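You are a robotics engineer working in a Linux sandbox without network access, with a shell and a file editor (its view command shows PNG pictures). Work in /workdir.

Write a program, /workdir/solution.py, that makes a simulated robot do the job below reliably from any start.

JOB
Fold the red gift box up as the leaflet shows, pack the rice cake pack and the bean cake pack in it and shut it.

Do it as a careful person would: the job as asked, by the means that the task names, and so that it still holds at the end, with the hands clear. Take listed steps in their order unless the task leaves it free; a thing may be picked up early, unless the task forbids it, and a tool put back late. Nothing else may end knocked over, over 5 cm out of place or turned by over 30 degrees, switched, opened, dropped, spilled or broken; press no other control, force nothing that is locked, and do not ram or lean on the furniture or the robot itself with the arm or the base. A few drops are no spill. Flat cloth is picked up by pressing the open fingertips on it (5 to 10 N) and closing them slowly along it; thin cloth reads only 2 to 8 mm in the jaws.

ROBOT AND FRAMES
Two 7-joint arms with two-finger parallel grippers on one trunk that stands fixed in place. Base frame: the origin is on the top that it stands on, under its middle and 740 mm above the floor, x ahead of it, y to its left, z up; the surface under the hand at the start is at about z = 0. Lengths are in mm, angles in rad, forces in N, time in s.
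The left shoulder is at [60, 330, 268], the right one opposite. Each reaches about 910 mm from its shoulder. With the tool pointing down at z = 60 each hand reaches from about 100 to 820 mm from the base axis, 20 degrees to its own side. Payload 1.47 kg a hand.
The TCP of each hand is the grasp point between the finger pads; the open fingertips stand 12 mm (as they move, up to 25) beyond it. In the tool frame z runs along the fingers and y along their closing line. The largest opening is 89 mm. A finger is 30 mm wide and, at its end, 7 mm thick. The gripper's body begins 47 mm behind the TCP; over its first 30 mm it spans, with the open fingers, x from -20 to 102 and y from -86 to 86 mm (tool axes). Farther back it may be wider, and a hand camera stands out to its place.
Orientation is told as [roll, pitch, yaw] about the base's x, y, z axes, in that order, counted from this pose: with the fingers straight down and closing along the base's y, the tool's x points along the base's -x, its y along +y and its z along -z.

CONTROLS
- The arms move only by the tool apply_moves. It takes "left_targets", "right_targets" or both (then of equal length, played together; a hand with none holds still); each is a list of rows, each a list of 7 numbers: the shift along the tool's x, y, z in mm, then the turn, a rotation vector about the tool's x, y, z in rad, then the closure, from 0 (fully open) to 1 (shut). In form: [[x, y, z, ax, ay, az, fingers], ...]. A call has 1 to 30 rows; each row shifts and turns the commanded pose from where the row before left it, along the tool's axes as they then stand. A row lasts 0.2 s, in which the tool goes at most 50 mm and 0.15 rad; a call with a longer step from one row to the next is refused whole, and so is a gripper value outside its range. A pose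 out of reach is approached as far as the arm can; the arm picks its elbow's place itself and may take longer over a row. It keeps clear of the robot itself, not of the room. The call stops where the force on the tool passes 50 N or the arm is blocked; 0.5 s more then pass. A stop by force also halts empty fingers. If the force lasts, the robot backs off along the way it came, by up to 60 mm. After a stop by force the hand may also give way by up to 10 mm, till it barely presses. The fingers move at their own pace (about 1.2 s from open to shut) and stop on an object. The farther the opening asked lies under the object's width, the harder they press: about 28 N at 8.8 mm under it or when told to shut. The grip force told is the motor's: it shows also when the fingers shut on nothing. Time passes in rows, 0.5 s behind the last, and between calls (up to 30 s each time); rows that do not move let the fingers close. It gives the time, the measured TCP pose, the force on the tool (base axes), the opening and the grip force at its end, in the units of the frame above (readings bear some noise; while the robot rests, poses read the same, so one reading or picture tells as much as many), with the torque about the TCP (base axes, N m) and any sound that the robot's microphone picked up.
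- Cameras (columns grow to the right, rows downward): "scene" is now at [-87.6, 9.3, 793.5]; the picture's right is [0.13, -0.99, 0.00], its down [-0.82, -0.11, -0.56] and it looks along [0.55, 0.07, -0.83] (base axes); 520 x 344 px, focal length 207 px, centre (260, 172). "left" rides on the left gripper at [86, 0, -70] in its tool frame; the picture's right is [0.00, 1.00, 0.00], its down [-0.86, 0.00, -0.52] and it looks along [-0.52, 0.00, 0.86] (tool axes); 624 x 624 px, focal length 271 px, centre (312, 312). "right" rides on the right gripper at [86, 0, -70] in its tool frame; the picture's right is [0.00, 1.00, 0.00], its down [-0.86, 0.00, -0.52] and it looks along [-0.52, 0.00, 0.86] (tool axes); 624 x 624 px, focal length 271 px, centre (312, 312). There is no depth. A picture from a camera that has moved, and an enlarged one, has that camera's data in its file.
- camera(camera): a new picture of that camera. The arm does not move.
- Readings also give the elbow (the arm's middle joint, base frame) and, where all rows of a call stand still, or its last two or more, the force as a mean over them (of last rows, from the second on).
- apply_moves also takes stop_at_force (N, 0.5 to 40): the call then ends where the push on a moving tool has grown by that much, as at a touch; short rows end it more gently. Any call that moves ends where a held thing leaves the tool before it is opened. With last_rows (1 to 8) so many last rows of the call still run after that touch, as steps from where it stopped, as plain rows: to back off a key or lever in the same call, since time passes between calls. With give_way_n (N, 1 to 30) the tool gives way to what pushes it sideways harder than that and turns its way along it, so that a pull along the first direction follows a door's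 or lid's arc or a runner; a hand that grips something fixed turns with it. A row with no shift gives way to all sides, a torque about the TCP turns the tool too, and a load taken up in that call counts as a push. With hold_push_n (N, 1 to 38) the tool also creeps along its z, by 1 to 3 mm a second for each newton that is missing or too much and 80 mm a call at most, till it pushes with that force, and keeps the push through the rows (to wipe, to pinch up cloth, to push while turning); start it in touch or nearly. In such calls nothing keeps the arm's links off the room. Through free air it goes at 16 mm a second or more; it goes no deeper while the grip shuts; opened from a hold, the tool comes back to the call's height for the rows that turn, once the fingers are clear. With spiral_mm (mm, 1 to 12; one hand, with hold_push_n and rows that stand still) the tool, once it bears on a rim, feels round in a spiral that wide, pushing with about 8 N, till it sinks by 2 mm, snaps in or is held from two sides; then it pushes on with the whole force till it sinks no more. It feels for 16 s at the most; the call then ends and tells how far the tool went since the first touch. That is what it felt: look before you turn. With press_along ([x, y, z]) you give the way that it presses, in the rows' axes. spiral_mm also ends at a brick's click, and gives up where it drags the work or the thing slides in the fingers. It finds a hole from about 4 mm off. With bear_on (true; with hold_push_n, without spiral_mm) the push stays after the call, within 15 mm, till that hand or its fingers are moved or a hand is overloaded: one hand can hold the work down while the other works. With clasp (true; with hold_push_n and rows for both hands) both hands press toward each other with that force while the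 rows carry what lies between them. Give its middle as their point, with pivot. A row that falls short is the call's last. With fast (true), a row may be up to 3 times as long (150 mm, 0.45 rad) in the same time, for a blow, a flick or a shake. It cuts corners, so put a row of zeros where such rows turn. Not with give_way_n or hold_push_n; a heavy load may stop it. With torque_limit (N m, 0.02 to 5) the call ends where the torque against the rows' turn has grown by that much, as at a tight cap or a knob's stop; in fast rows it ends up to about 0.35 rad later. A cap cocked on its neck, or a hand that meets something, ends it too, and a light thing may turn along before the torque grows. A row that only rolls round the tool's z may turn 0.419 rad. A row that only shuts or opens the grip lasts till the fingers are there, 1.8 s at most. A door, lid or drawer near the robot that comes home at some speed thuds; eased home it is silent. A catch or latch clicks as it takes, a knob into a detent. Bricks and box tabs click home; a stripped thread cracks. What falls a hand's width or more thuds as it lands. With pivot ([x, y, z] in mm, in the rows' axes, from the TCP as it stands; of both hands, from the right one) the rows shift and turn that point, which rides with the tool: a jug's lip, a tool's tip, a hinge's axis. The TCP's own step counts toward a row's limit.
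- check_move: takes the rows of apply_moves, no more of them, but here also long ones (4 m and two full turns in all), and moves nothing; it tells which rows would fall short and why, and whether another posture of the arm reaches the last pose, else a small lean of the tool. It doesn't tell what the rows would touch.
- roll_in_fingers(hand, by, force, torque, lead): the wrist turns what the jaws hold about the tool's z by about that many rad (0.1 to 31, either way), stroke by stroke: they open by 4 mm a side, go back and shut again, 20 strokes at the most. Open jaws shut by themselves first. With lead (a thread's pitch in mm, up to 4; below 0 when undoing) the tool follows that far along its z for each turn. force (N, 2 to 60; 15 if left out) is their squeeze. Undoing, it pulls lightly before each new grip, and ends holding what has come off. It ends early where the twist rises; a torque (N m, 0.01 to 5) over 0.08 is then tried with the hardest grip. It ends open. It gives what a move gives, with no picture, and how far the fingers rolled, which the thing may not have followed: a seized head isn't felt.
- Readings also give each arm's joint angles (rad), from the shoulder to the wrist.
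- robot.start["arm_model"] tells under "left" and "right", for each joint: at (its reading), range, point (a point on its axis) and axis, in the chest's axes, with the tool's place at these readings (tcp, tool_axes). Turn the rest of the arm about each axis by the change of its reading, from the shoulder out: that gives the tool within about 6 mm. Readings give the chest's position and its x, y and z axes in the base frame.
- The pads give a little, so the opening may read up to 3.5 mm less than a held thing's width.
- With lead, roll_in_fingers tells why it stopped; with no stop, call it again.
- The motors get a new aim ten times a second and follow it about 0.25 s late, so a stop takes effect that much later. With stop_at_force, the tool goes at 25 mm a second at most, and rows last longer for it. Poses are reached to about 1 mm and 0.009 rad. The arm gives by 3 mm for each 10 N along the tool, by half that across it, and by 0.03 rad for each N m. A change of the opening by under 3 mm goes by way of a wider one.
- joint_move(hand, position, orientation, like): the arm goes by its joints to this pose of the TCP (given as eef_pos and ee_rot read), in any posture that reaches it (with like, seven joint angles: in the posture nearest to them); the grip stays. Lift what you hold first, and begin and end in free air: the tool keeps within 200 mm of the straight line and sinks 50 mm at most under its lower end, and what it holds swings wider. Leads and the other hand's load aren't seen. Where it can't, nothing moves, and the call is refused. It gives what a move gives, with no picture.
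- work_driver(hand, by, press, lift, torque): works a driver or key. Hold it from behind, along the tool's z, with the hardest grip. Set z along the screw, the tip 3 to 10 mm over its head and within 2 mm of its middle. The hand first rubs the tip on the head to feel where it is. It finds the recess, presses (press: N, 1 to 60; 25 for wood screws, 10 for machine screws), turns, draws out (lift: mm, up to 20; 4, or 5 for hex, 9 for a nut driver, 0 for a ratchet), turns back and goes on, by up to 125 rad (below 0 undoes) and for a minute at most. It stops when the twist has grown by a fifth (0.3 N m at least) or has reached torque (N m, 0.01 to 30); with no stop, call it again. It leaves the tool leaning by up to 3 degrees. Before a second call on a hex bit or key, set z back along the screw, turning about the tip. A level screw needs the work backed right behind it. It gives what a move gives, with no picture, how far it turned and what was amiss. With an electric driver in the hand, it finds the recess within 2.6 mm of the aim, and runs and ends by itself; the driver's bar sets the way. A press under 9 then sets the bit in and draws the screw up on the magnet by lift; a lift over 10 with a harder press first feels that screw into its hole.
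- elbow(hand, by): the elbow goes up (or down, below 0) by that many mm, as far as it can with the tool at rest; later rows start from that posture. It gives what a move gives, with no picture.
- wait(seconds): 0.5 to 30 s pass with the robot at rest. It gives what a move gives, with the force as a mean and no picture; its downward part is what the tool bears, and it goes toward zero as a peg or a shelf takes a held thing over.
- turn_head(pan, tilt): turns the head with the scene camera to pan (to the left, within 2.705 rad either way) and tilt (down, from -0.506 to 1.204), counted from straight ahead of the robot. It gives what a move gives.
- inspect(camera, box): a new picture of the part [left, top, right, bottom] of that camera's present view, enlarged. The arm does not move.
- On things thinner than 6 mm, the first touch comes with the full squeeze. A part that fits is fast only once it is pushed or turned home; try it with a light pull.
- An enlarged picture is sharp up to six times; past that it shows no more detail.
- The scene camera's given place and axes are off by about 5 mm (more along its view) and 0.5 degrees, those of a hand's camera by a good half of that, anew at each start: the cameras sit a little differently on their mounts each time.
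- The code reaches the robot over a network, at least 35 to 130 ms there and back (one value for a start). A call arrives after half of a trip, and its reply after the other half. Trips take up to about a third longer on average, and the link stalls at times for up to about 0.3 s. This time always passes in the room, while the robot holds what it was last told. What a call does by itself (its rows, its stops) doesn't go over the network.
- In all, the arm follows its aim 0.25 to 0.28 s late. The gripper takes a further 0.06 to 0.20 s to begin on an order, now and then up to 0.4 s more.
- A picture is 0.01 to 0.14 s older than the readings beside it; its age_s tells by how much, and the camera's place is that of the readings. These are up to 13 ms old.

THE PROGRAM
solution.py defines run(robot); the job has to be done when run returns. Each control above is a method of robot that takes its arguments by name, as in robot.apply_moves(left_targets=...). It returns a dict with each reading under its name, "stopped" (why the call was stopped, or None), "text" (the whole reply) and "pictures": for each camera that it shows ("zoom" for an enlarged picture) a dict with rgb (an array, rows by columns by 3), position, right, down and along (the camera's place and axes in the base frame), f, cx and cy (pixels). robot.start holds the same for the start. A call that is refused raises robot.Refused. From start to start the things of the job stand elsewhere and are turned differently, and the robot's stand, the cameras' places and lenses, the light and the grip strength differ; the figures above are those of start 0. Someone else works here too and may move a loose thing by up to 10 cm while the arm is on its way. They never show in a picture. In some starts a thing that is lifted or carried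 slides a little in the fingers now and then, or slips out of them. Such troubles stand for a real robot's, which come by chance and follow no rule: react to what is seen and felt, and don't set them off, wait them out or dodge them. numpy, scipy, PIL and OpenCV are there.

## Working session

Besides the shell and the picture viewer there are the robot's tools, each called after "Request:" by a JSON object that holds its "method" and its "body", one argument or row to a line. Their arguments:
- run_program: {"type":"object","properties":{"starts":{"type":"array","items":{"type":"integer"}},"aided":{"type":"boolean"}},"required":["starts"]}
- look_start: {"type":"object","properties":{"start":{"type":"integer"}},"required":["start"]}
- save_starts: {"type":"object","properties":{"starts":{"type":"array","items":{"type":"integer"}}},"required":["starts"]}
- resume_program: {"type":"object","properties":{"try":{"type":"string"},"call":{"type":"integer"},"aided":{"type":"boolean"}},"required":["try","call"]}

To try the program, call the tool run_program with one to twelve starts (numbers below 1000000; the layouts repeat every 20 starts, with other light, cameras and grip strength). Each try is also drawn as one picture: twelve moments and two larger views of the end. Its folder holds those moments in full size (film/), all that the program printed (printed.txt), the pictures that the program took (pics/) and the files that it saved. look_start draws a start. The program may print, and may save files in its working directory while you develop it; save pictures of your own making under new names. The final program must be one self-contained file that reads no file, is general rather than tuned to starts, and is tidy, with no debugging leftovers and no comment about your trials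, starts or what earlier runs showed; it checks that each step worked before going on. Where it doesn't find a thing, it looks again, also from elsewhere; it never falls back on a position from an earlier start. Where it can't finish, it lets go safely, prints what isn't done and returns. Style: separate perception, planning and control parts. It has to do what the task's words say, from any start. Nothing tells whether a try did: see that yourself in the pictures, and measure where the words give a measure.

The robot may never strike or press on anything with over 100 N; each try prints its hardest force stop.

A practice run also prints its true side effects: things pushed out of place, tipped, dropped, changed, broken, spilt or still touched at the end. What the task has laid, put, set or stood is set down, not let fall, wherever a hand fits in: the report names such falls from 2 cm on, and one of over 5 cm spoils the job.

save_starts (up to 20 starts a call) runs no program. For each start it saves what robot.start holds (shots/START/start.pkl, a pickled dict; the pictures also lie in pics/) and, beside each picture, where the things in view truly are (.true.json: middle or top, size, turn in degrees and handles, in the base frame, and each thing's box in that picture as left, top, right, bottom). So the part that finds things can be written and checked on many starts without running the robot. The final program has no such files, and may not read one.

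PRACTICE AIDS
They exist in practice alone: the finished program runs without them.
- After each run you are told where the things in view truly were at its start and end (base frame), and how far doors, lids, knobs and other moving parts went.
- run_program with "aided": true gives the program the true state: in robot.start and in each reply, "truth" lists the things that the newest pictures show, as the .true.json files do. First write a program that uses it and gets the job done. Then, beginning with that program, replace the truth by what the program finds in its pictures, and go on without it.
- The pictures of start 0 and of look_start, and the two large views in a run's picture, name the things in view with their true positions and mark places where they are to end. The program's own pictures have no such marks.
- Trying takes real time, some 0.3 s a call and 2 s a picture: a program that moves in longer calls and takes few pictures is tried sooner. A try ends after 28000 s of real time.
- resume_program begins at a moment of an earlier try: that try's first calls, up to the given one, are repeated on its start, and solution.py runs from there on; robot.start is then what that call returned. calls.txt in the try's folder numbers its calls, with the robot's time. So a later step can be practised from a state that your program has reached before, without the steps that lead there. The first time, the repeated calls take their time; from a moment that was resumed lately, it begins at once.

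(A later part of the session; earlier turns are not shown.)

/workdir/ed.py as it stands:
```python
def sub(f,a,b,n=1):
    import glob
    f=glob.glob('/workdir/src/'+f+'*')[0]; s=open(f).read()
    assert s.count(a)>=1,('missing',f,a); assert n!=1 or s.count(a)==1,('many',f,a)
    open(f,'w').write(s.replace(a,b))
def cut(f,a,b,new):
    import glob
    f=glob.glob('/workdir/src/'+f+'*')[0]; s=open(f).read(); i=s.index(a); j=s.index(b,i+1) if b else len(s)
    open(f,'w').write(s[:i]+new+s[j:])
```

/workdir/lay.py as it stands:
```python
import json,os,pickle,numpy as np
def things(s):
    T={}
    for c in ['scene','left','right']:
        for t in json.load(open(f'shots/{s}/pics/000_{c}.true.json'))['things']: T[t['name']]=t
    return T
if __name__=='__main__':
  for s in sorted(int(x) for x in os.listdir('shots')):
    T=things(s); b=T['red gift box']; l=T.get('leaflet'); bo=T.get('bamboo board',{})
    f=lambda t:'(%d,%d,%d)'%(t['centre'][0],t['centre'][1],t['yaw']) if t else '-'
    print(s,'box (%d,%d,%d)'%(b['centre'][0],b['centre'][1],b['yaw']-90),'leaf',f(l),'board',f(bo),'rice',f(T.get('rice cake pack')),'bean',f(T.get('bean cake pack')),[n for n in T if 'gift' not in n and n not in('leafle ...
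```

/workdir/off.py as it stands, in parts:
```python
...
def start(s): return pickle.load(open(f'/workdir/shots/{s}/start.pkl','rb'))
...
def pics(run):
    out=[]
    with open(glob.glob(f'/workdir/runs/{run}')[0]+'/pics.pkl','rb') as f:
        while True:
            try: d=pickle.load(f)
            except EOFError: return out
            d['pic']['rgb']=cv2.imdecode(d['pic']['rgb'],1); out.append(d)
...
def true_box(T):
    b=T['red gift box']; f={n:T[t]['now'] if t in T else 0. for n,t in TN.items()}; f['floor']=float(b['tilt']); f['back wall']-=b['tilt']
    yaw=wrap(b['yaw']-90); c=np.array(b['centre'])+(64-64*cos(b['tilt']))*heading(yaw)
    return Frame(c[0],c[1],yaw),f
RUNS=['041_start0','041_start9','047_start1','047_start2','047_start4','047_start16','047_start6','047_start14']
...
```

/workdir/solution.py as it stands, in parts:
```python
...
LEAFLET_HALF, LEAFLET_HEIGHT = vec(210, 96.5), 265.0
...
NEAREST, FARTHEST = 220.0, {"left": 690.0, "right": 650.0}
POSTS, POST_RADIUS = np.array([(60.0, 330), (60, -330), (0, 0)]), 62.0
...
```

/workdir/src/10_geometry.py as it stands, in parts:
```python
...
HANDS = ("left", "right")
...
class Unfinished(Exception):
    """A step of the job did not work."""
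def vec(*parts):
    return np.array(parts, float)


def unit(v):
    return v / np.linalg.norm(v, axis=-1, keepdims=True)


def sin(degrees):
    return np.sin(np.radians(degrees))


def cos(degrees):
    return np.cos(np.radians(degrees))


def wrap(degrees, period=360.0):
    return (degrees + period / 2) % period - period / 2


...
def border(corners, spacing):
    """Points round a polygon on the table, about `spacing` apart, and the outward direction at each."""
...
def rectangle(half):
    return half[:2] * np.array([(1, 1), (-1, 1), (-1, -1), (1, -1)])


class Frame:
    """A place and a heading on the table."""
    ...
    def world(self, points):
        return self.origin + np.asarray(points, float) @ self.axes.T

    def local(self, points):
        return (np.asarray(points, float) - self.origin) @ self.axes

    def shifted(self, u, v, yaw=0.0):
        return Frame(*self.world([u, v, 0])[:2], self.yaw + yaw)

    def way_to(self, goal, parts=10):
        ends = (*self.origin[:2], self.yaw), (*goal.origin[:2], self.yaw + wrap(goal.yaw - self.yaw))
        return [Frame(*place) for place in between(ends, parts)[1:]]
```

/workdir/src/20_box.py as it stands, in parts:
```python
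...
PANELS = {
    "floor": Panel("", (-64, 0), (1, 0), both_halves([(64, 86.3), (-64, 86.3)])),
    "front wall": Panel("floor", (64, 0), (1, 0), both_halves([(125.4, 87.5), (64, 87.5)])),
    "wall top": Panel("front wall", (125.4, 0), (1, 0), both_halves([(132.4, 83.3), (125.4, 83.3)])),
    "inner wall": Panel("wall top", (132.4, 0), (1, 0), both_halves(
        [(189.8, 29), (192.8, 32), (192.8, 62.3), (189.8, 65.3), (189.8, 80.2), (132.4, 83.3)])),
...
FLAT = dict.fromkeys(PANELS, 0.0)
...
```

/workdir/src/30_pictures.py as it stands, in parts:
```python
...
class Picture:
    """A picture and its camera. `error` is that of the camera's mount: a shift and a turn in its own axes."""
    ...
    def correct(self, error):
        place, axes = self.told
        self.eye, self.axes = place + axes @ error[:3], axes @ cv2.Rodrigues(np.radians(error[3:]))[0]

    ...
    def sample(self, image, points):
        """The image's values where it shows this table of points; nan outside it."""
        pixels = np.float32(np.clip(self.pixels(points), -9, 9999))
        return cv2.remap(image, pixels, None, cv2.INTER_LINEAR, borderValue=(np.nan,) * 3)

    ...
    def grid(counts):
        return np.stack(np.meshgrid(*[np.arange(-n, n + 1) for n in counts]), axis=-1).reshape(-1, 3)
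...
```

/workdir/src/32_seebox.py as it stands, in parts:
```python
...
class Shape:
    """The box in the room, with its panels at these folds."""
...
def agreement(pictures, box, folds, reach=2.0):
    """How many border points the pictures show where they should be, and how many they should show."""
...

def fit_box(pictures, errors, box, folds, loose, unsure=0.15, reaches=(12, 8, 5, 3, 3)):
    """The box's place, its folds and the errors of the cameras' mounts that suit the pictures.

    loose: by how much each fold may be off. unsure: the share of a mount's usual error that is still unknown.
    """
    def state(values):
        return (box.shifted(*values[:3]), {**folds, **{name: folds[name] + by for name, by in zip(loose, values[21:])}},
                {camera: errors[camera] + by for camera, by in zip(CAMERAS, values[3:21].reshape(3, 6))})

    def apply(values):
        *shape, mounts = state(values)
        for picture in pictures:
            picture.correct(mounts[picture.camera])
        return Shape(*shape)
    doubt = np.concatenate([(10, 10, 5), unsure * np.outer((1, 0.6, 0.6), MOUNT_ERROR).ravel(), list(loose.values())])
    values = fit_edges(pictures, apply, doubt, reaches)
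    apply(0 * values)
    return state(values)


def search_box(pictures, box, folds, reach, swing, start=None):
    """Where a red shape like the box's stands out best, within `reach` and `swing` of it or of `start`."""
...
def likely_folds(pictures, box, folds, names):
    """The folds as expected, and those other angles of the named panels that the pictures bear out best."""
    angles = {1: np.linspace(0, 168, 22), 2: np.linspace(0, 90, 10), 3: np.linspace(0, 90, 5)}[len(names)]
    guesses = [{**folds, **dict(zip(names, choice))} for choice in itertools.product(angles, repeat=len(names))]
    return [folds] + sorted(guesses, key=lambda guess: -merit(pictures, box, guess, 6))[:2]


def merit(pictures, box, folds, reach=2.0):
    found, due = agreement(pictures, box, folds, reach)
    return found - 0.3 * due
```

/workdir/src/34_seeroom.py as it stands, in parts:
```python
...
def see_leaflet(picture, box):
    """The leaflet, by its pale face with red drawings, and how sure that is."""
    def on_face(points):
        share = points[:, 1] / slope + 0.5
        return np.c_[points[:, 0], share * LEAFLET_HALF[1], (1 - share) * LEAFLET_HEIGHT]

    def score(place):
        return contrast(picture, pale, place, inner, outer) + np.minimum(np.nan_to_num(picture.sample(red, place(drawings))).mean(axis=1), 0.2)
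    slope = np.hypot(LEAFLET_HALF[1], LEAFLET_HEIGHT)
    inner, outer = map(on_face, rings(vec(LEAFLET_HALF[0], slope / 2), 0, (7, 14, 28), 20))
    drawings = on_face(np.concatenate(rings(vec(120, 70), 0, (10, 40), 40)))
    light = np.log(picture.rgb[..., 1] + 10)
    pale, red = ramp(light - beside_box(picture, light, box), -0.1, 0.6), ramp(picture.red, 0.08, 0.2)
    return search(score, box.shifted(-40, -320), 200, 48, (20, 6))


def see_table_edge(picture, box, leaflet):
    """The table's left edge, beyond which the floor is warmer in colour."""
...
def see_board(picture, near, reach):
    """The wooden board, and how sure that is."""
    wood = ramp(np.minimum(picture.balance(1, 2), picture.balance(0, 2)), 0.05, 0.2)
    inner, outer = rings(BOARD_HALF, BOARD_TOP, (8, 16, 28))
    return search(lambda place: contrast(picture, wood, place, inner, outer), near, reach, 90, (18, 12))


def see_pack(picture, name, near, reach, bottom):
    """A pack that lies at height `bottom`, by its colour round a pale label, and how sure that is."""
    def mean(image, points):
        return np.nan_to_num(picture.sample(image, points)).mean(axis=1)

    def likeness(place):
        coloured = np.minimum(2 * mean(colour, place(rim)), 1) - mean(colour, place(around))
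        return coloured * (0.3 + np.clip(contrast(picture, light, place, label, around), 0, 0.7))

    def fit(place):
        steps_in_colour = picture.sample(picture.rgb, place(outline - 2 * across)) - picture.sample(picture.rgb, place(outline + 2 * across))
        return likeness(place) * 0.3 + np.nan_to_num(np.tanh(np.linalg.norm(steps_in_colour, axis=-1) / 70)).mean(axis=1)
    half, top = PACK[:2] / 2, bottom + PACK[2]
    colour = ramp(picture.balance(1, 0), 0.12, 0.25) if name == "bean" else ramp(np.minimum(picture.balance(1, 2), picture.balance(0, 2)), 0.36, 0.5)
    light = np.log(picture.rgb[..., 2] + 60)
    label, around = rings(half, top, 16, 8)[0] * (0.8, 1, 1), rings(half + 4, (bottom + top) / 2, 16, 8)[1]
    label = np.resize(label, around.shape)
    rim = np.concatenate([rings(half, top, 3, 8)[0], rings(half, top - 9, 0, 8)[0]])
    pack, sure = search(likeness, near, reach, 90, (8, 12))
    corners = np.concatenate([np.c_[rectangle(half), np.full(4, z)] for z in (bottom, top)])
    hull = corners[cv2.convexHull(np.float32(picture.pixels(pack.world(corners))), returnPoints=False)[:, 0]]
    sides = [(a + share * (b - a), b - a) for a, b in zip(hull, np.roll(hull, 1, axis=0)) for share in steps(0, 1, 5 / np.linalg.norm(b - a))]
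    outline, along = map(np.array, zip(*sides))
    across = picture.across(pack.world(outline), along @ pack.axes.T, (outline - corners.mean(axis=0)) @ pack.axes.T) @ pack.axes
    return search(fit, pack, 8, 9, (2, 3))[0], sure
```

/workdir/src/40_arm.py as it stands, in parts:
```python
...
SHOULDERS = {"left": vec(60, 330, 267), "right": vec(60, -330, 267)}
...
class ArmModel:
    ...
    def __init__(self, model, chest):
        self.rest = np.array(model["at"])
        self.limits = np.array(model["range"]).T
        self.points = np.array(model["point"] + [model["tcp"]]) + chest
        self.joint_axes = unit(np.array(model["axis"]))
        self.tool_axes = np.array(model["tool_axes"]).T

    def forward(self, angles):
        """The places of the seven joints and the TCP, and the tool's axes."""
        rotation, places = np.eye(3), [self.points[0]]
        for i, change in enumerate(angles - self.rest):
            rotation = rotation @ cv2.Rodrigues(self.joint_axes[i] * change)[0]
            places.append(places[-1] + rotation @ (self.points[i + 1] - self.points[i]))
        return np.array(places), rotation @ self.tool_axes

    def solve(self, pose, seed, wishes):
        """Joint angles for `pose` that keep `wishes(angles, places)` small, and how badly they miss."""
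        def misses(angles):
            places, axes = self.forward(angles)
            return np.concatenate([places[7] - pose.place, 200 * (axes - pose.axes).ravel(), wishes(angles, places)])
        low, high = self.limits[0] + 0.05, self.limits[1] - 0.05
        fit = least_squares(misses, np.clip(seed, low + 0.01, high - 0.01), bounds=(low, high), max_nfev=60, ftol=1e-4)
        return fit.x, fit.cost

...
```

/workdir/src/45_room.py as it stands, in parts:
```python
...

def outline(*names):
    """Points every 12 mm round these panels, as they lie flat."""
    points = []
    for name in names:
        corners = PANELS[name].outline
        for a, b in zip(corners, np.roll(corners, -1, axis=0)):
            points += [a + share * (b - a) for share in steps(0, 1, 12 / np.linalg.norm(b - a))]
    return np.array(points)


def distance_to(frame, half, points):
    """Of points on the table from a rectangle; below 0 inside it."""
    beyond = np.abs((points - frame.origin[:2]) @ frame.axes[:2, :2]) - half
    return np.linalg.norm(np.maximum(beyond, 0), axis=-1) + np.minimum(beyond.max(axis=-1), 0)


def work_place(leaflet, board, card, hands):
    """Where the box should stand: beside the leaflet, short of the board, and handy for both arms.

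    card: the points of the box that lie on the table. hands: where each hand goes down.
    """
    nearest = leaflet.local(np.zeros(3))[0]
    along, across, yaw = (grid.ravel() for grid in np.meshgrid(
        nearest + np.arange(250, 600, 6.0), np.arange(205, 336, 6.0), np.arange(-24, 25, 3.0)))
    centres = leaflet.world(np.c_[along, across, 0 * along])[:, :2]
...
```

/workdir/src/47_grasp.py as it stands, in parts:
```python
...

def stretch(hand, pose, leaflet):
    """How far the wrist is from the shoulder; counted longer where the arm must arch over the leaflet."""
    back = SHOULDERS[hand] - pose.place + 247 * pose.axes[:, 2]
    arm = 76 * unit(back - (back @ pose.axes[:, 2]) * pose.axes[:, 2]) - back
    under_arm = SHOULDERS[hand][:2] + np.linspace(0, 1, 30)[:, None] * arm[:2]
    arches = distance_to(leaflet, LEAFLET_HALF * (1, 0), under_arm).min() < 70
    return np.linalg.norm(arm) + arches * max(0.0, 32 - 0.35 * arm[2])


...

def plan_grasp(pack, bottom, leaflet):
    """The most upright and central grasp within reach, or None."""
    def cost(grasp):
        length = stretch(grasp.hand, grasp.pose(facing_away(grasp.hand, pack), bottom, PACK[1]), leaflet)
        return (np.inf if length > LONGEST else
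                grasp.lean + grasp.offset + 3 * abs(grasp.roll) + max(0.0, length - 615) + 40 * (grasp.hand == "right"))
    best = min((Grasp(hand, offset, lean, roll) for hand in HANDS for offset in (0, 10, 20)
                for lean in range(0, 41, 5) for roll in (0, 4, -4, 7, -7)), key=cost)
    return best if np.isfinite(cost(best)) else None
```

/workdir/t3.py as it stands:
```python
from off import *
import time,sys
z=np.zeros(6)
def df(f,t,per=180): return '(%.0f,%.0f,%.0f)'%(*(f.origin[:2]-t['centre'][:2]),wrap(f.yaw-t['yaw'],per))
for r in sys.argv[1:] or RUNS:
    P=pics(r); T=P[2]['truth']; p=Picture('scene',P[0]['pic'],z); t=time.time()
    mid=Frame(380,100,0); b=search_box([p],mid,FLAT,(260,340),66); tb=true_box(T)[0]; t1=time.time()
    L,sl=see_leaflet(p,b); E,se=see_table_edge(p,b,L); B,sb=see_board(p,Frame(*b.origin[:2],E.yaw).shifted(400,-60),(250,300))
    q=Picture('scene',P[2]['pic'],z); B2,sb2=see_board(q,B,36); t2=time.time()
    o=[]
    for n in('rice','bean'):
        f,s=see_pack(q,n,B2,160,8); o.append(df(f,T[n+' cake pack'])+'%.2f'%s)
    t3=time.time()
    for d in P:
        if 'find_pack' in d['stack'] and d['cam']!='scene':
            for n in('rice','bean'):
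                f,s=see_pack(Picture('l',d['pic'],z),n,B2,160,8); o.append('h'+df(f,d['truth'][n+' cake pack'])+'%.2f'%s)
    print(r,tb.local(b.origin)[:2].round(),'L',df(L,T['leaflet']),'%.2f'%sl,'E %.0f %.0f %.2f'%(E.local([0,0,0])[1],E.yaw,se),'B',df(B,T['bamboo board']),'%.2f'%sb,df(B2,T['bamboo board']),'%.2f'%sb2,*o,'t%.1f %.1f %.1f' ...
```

View /workdir/v/m.png

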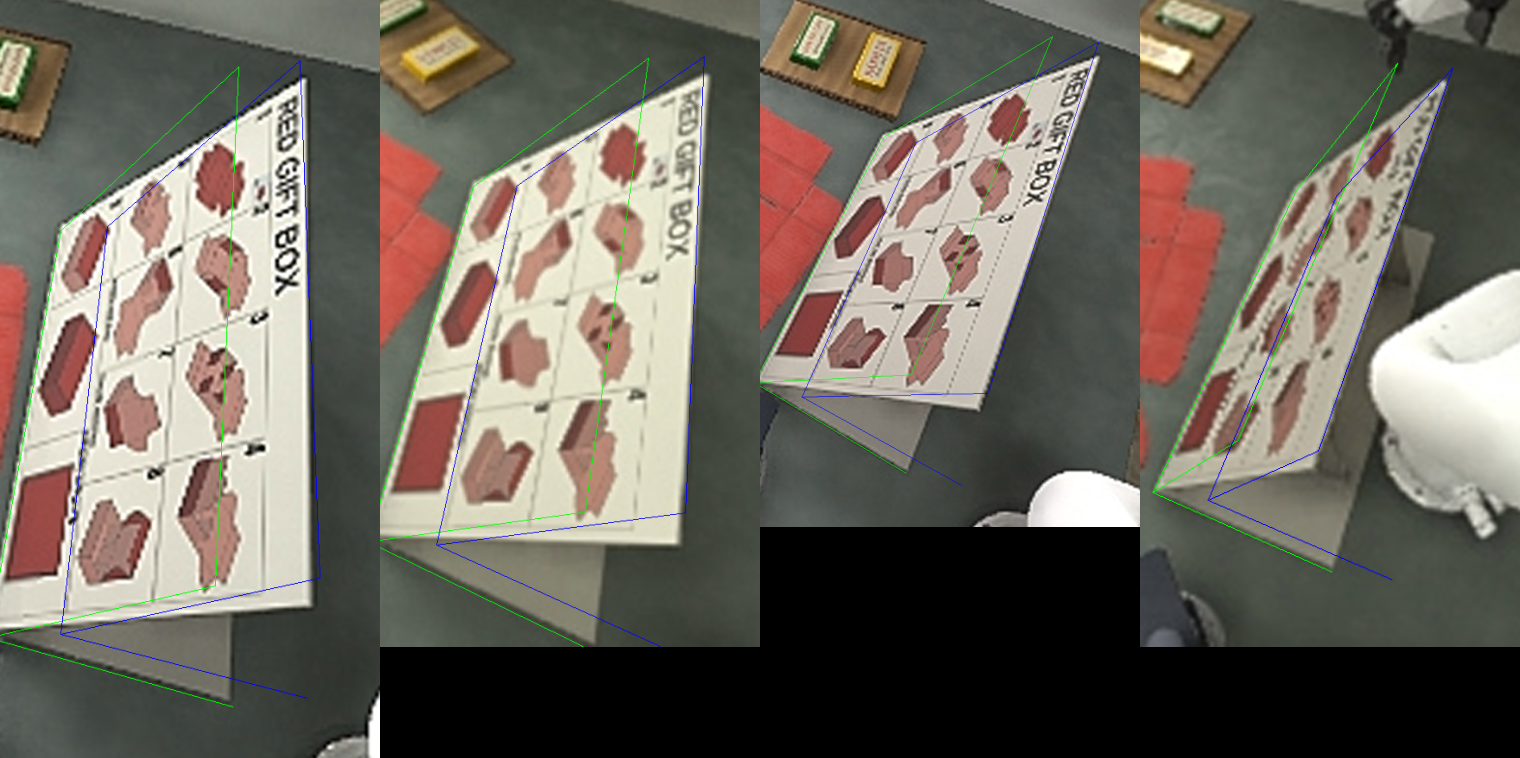

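```bash
cd /workdir && cat > t.py <<'EOF'
from t2 import *
D=[]
for r in RUNS:
    P=pics(r); T=P[2]['truth']
    S=[d for d in P if 'survey' in d['stack']]
    ps=[Picture(d['cam'],d['pic'],np.zeros(6)) for d in [S[1]]+S[3:]]
    b,f,E=fit_box(ps,Z,true_box(S[-1]['truth'])[0],FLAT,{},1,(20,12,8,5,3,3))
    p=Picture('scene',P[0]['pic'],E['scene']); l=T['leaflet']; D.append((p,Frame(*l['centre'][:2],wrap(l['yaw']+180))))
u=np.linspace(-200,200,40)
for z in(255,265):
  out=[]
  for p,F in D:
    vs=np.arange(-120,-20,1.); prof=np.array([np.nanmean(p.sample(p.rgb[...,1].copy(),F.world(np.c_[u,0*u+v,0*u+z])[None])) for v in vs]); v=vs[np.argmax(np.gradient(prof))]
    us=np.arange(-250,250,1.); pr=p.sample(p.rgb[...,1].copy(),F.world(np.c_[us,0*us+v+3,0*us+z-5])[None])[0]; g=np.gradient(pr)
    out.append((int(v),int(us[:80][np.argmax(g[:80])]),int(us[-55:][np.argmin(g[-55:])])))
  print(z,out)
EOF
python3 t.py
```

```text
255 [(-56, -205, 216), (-55, -204, 222), (-56, -205, 219), (-56, -201, 227), (-53, -206, 220), (-55, -206, 226), (-54, -205, 224), (-54, -205, 218)]
265 [(-53, -208, 207), (-51, -207, 210), (-52, -208, 208), (-52, -205, 216), (-51, -209, 209), (-52, -210, 213), (-51, -210, 211), (-55, -208, 208)]
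```

```bash
cd /workdir
python3 -c "
from off import *
m=M['right']; print(m.limits); P,A=m.forward(np.zeros(7)); print(P-P[0]); print(A); m=M['left']; P,A=m.forward(np.zeros(7)); print((P-P[0])[-1],A[:,0])
for s in (0,9,14,6): d=start(s); print(d['arm_model']['right']['point'][0],d['arm_model']['left']['point'][0],d['chest position'],d['right_joint angles'],d['left_joint angles'])
"; tail -5 runs/047_start14/log.txt; tail -3 runs/047_start6/log.txt
```

```text
[[-3.05 -2.02 -3.05 -0.05 -3.05 -1.66 -3.05]
 [ 3.05  2.06  3.05  3.16  3.05  3.11  3.05]]
[[   0.      0.      0.  ]
 [   0.      0.      0.  ]
 [   0.03    0.03  293.02]
 [  52.48    0.05  292.99]
 [ -25.06    0.05  635.49]
 [ -25.06    0.05  635.49]
 [-101.08    0.05  732.49]
 [-101.09    0.16  882.29]]
[[-1.  0. -0.]
 [-0. -1.  0.]
 [-0.  0.  1.]]
[-100.88    0.21  882.18] [-1.  0. -0.]
[60.0, -330.0, 0.0] [60.0, 330.0, 0.0] [0.1, -0.1, 268.1] [0.565, 0.195, 0.166, 1.71, -0.035, 1.237, -2.403] [1.403, -0.937, -0.735, 2.18, -0.578, 1.723, -2.327]
[60.0, -330.0, 0.0] [60.0, 330.0, 0.0] [0.0, 0.1, 268.0] [0.4, 0.073, 0.23, 1.92, -0.017, 1.152, -2.505] [-1.309, -0.393, 0.829, 2.22, 0.307, 1.211, 2.512]
[60.0, -330.0, 0.0] [60.0, 330.0, 0.0] [-0.1, 0.1, 268.0] [1.286, -0.904, -0.846, 2.166, -0.632, 1.655, -2.527] [0.653, -0.19, 0.031, 2.009, 0.005, 1.323, -2.459]
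[60.0, -330.0, 0.0] [60.0, 330.0, 0.0] [0.0, 0.1, 267.9] [0.66, -0.131, 0.061, 1.974, 0.009, 1.299, -2.424] [1.107, -0.726, -0.634, 2.225, -0.405, 1.539, -2.524]
22 28 hover L 440,-55,174 w0 F0,0,0 o0 e31 
23 30 hover L 452,-60,175 w0 F0,0,0 o0 e18 
24 camera left 
25 31 rise L 449,-59,199 w0 F0,1,0 o0 e21  left hand out of reach, approached as far as the arm can: row 2 (row 2: joint 6 at its end (1 is at the shoulder); short by 26.0 mm and 0.0 rad)
FAILED a move was cut short: out of reach
REFUSED joint_move it found no way there; nothing moved [482.3567505625613, 208.60400246694894, 334.35863986500215]
22 31 hover R 472,170,332 w89 F0,-1,0 o0 e-2 c143  right hand out of reach, approached as far as the arm can: row 4 (row 4: the arm is stretched; short by 5.0 mm and 0.0 rad)
FAILED a move was cut short: out of reach
```

```bash
cd /workdir && cp -r src old/src_b && cat > src/22_things.py <<'EOF'
# ======================================================================================
# The other things
# ======================================================================================

PACK = vec(100, 48, 18)
BOARD_HALF, BOARD_TOP = vec(85, 110), 8.0
LEAFLET_HALF, LEAFLET_TOP = vec(210, 96.5), vec(0, -52, 265)


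class Room:
    """The packs' board, the table's left edge, and the leaflet, which stands right of the box and leans away."""

    def __init__(self, leaflet, board, edge):
        self.leaflet, self.board, self.edge = leaflet, board, edge
        self.ridge = leaflet.shifted(*LEAFLET_TOP[:2])


EOF
cat > src/36_eyes.py <<'EOF'
# ======================================================================================
# Perception: looking
# ======================================================================================

class Eyes:
    """Takes the pictures, and knows how the cameras sit on their mounts."""

    def __init__(self, robot):
        self.robot, self.scene = robot, None
        self.errors = {camera: np.zeros(6) for camera in CAMERAS}
        self.unsure = {"scene": 1.0, "left": 0.6, "right": 0.6}

    def take(self, camera):
        return Picture(camera, self.robot.camera(camera=camera)["pictures"][camera], self.errors[camera])

    def close_up(self, points, margin):
        """An enlarged scene picture of these points and `margin` round them."""
        self.scene.correct(self.errors["scene"])
        size = np.array(self.scene.red.shape[::-1])
        pixels = self.scene.pixels((points[:, None] + np.c_[rectangle(vec(margin, margin)), np.zeros(4)]).reshape(-1, 3))
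        low = np.clip(pixels.min(axis=0), 0, size - 60)
        high = np.clip(pixels.max(axis=0), low + 50, size)
        zoom = self.robot.inspect(camera="scene", box=[int(bound) for bound in (*low, *high)])["pictures"]["zoom"]
        return Picture("scene", zoom, self.errors["scene"])

    def glances(self):
        """Scene pictures: first as the head stands, then with it turned."""
        for pan in (None, 0.2, -0.3, 0.6):
            if pan is not None:
                self.robot.turn_head(pan=pan, tilt=0.95)
            self.scene = self.take("scene")
            yield self.scene

    def find_blank(self):
        """The flat box, from a view that shows the other things too."""
        for scene in self.glances():
            box = search_box([scene], Frame(380, 100, 0), FLAT, (260, 340), 72)
            close = [self.close_up(Shape(box, FLAT).points, 20)]
            box = fit_box(close, self.errors, dict.fromkeys(CAMERAS, 0.01), box, FLAT, {})[0]
            if share_seen(close, box, FLAT, 4) > 0.4 and see_room(scene, box):
                return box
        raise Unfinished("the flat box, the leaflet and the board were not all found")

    def find_room(self, blank):
        """The other things, from the view in which the flat box was found at `blank`."""
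        self.scene.correct(self.errors["scene"])
        room = see_room(self.scene, blank)
        if not room:
            raise Unfinished("the leaflet and the board were not found")
        return room

    def calibrate(self, pictures, box):
        """Learns the mounts from pictures of the flat box. False if they do not all show it in one place."""
        box, _, errors = fit_box(pictures, self.errors, self.unsure, box, FLAT, {}, (20, 12, 8, 5, 3, 3))
        for picture in pictures:
            picture.correct(errors[picture.camera])
        if min(share_seen([picture], box, FLAT) for picture in pictures) < 0.45:
            return False
        self.errors = errors
        self.unsure.update({picture.camera: 0.1 for picture in pictures})
        return True

    def find_box(self, box, folds, changed=(), reach=112):
        """The box's place and the angles of the changed panels, or None."""
        pictures = [self.close_up(Shape(box, folds).points, 25 + 0.9 * (reach - 112))] + [self.take(hand) for hand in HANDS]
        loose = {name: 15 if name in changed else 3 if abs(angle) > 5 else 0.5 for name, angle in folds.items()}
        found = search_box(pictures, box, folds, reach, reach / 4)
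        places = [box] if box.is_near(found, 7, 3) else [box, found]
        fits = [(fit_box(pictures, self.errors, self.unsure, place, guess, loose)[:2], guess is folds)
                for place in places for guess in (likely_folds(pictures, place, folds, changed) if changed else [folds])]
        box, seen = max(fits, key=lambda fit: merit(pictures, *fit[0]) + 10 * fit[1])[0]
        if share_seen(pictures, box, seen) < 0.33:
            return None
        return box, {**folds, **{name: seen[name] for name in changed}}

    def find_pack(self, name, near, reach, bottom, hand=None):
        """A pack within `reach` of `near`, or None. bottom(pack): the height of what it would lie on."""
        picture = self.take(hand) if hand else self.close_up(near.origin[None], reach + 40)
        pack, sure = see_pack(picture, name, near, reach, bottom(near))
        if bottom(pack) != bottom(near):
            pack, sure = see_pack(picture, name, pack, 32, bottom(pack))
        return pack if sure > 0.12 else None


EOF
python3 - <<'EOF'
from ed import *
sub('10','''    def way_to(''','''    def is_near(self, other, distance, angle):
        return np.linalg.norm(other.origin - self.origin) < distance and abs(wrap(other.yaw - self.yaw)) < angle

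    def way_to(''')
sub('32','''def fit_box(pictures, errors, box, folds, loose, unsure=0.15, reaches''','''def fit_box(pictures, errors, unsure, box, folds, loose, reaches''')
sub('32','''loose: by how much each fold may be off. unsure: the share of a mount's usual error that is still unknown.''','''unsure: the share of the usual error that is still unknown of each mount. loose: by how much each fold may be off.''')
sub('32','''unsure * np.outer((1, 0.6, 0.6), MOUNT_ERROR).ravel()''','''*[unsure[camera] * MOUNT_ERROR for camera in CAMERAS]''')
sub('32','''def merit(''','''def share_seen(pictures, box, folds, reach=2.0):
    return np.divide(*agreement(pictures, box, folds, reach))


def merit(''')
sub('34','''        share = points[:, 1] / slope + 0.5
        return np.c_[points[:, 0], share * LEAFLET_HALF[1], (1 - share) * LEAFLET_HEIGHT]
''','''        return LEAFLET_TOP + points[:, :1] * U + (points[:, 1:2] + slope / 2) * unit(down)
''')
sub('34','''    slope = np.hypot(LEAFLET_HALF[1], LEAFLET_HEIGHT)
''','''    down = LEAFLET_HALF[1] * V - LEAFLET_TOP
    slope = np.linalg.norm(down)
''')
sub('34','''def see_pack(''','''def see_room(picture, box):
    """The things round the flat box, or None."""
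    leaflet, leaflet_sure = see_leaflet(picture, box)
    edge, edge_sure = see_table_edge(picture, box, leaflet)
    board, board_sure = see_board(picture, Frame(*box.origin[:2], edge.yaw).shifted(400, -60), (250, 300))
    return Room(leaflet, board, edge) if min(leaflet_sure, edge_sure, board_sure) > 0.25 else None


def see_pack(''')
# arm model
sub('40','''        self.limits = np.array(model["range"]).T
''','''        # Clear of the joints' ends, and with the wrist not flipped over.
        self.low = np.maximum(np.array(model["range"])[:, 0] + 0.05, (-9, -9, -9, -9, -2, 0.05, -9))
        self.high = np.minimum(np.array(model["range"])[:, 1] - 0.05, (9, 9, 9, 9, 2, 9, 9))
''')
cut('40','''        low, high = self.limits''','''        return fit.x''','''        fit = least_squares(misses, np.clip(seed, self.low + 0.01, self.high - 0.01), bounds=(self.low, self.high), max_nfev=60, ftol=1e-4)
''')
# room
cut('45','def outline(','def distance_to(','''def outline(*names):
    """Points round these panels together, as they lie flat."""
    corners = np.float32(np.concatenate([PANELS[name].outline for name in names]))
    hull = cv2.approxPolyDP(cv2.convexHull(corners), 2, True)[:, 0]
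    return np.concatenate([hull, border(hull, 40)[0][:, :2]])


''')
cut('45','def work_place(',None,'''def work_place(room, card, hands):
    """Where the box should stand: between the leaflet and the table's edge, short of the board, handy for both arms.

    card: the points of the box that lie on the table. hands: where each hand goes down.
    """
    leaflet = room.leaflet
    nearest = leaflet.local(np.zeros(3))[0]
    along, across, yaw = (grid.ravel() for grid in np.meshgrid(
        nearest + np.arange(250, 600, 6.0), np.arange(205, 336, 6.0), np.arange(-24, 25, 3.0)))
    centres = leaflet.world(np.c_[along, across, 0 * along])[:, :2]
    c, s = cos(leaflet.yaw + yaw)[:, None], sin(leaflet.yaw + yaw)[:, None]

    def placed(points):
        u, v = np.asarray(points, float).T
        return centres[:, None] + np.stack([c * u - s * v, s * u + c * v], axis=-1)

    def lack(distances, wanted):
        return np.maximum(wanted - distances.min(axis=1), 0) ** 2

    def from_edge(points):
        return (room.edge.origin[:2] - points) @ room.edge.axes[:2, 1]

    card = placed(card)
    cost = 0.03 * (across - 290) ** 2 + 0.5 * yaw ** 2 + 0.002 * (along - nearest - 420) ** 2 + lack(from_edge(card), -10)
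    cost += 10 * lack(distance_to(room.board, BOARD_HALF, card), 20) + 10 * lack(distance_to(leaflet, LEAFLET_HALF, card), 15)
    for post in POSTS:
        cost += 3 * lack(np.linalg.norm(card - post, axis=-1), POST_RADIUS + 5)
    for hand, points in hands.items():
        fingers = placed(points)
        reach = np.linalg.norm(fingers - SHOULDERS[hand][:2], axis=-1)
        cost += 10 * lack(distance_to(room.board, BOARD_HALF, fingers), 25) + 5 * lack(from_edge(fingers), 20)
        cost += lack(distance_to(leaflet, LEAFLET_HALF, fingers), 50) + 0.3 * lack(reach, NEAREST) + lack(-reach, -FARTHEST[hand])
    best = np.argmin(cost)
    return Frame(*centres[best], leaflet.yaw + yaw[best])


ROOM_FOR_TRAY = outline(*PANELS), {"right": [(0, -147), (115, -130), (-115, -130), (56, -68), (0, -50)],
                                   "left": [(200, -30), (200, 10), (0, 147), (-60, 110)]}
ROOM_FOR_WINGS = outline("floor", "lid", "flap", "left wing", "right wing"), {
    "right": [(-203, -134), (-296, -20), (-203, -40)], "left": [(-203, 134), (-203, 60)]}
ROOM_FOR_LID = outline("floor", "lid"), {"right": [(45, -32), (-240, -32)], "left": [(-260, -32), (90, 50)]}


''')
sub('47','def stretch(hand, pose, leaflet)','def stretch(hand, pose, room)')
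sub('47','distance_to(leaflet, LEAFLET_HALF * (1, 0), under_arm)','distance_to(room.ridge, LEAFLET_HALF * (1, 0), under_arm)')
sub('47','def plan_grasp(pack, bottom, leaflet)','def plan_grasp(pack, bottom, room)')
sub('47','PACK[1]), leaflet)','PACK[1]), room)')
EOF
cat > wp.py <<'EOF'
from off import *
from lay import things
import time
def room(s):
    T=things(s); l=T.get('leaflet') or {4:dict(centre=[275,-100],yaw=180),12:dict(centre=[300,-105],yaw=180)}[s]; r,g=T['rice cake pack'],T['bean cake pack']; c=(np.array(r['centre'])+g['centre'])/2
    return Room(Frame(*l['centre'][:2],wrap(l['yaw']+180)),Frame(*c[:2],r['yaw']),Frame(0,0,-45).shifted(0,485) if s==14 else Frame(0,392,0))
if __name__=='__main__':
  for s in [x for x in range(20) if x!=13]:
    R=room(s); out=[]
    for card,hands in [ROOM_FOR_TRAY,ROOM_FOR_WINGS]:
        t=time.time(); P=work_place(R,card,hands)
        W=lambda p:P.world(np.c_[np.array(p,float),np.zeros(len(p))])[:,:2]
        out.append('(%d,%d,%d) L%d R%d lf%d bd%d ed%d po%d'%(*P.origin[:2],P.yaw,np.linalg.norm(W(hands['left'])-[60,330],axis=1).min(),np.linalg.norm(W(hands['right'])-[60,-330],axis=1).max(),distance_to(R.leaflet,LEAFLET_HALF,W(hands['right'])).min(),distance_to(R.board,BOARD_HALF,W(card)).min(),((R.edge.origin[:2]-W(hands['left']))@R.edge.axes[:2,1]).min(),min(np.linalg.norm(W(card)-p,axis=1).min() for p in POSTS)))
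    T=things(s); g=[plan_grasp(Frame(*T[n+' cake pack']['centre'][:2],T[n+' cake pack']['yaw']),8,R) for n in('rice','bean')]
    print(s,*out,*['%s%d,%d,%d'%(x.hand[0],x.offset,x.lean,x.roll) if x else None for x in g],sep=' | ')
EOF
export OMP_NUM_THREADS=1 OPENBLAS_NUM_THREADS=1; python3 t3.py | cut -c1-70; python3 wp.py
```

```text
Traceback (most recent call last):
  File "/workdir/t3.py", line 1, in <module>
    from off import *
  File "/workdir/off.py", line 2, in <module>
    exec(''.join(open(f).read() for f in sorted(glob.glob('/workdir/src/[0-8]*.py'))))
    ~~~~^^^^^^^^^^^^^^^^^^^^^^^^^^^^^^^^^^^^^^^^^^^^^^^^^^^^^^^^^^^^^^^^^^^^^^^^^^^^^^
  File "<string>", line 1094, in <module>
NameError: name 'LEAFLET_HEIGHT' is not defined
Traceback (most recent call last):
  File "/workdir/wp.py", line 1, in <module>
    from off import *
  File "/workdir/off.py", line 2, in <module>
    exec(''.join(open(f).read() for f in sorted(glob.glob('/workdir/src/[0-8]*.py'))))
    ~~~~^^^^^^^^^^^^^^^^^^^^^^^^^^^^^^^^^^^^^^^^^^^^^^^^^^^^^^^^^^^^^^^^^^^^^^^^^^^^^^
  File "<string>", line 1094, in <module>
NameError: name 'LEAFLET_HEIGHT' is not defined
```

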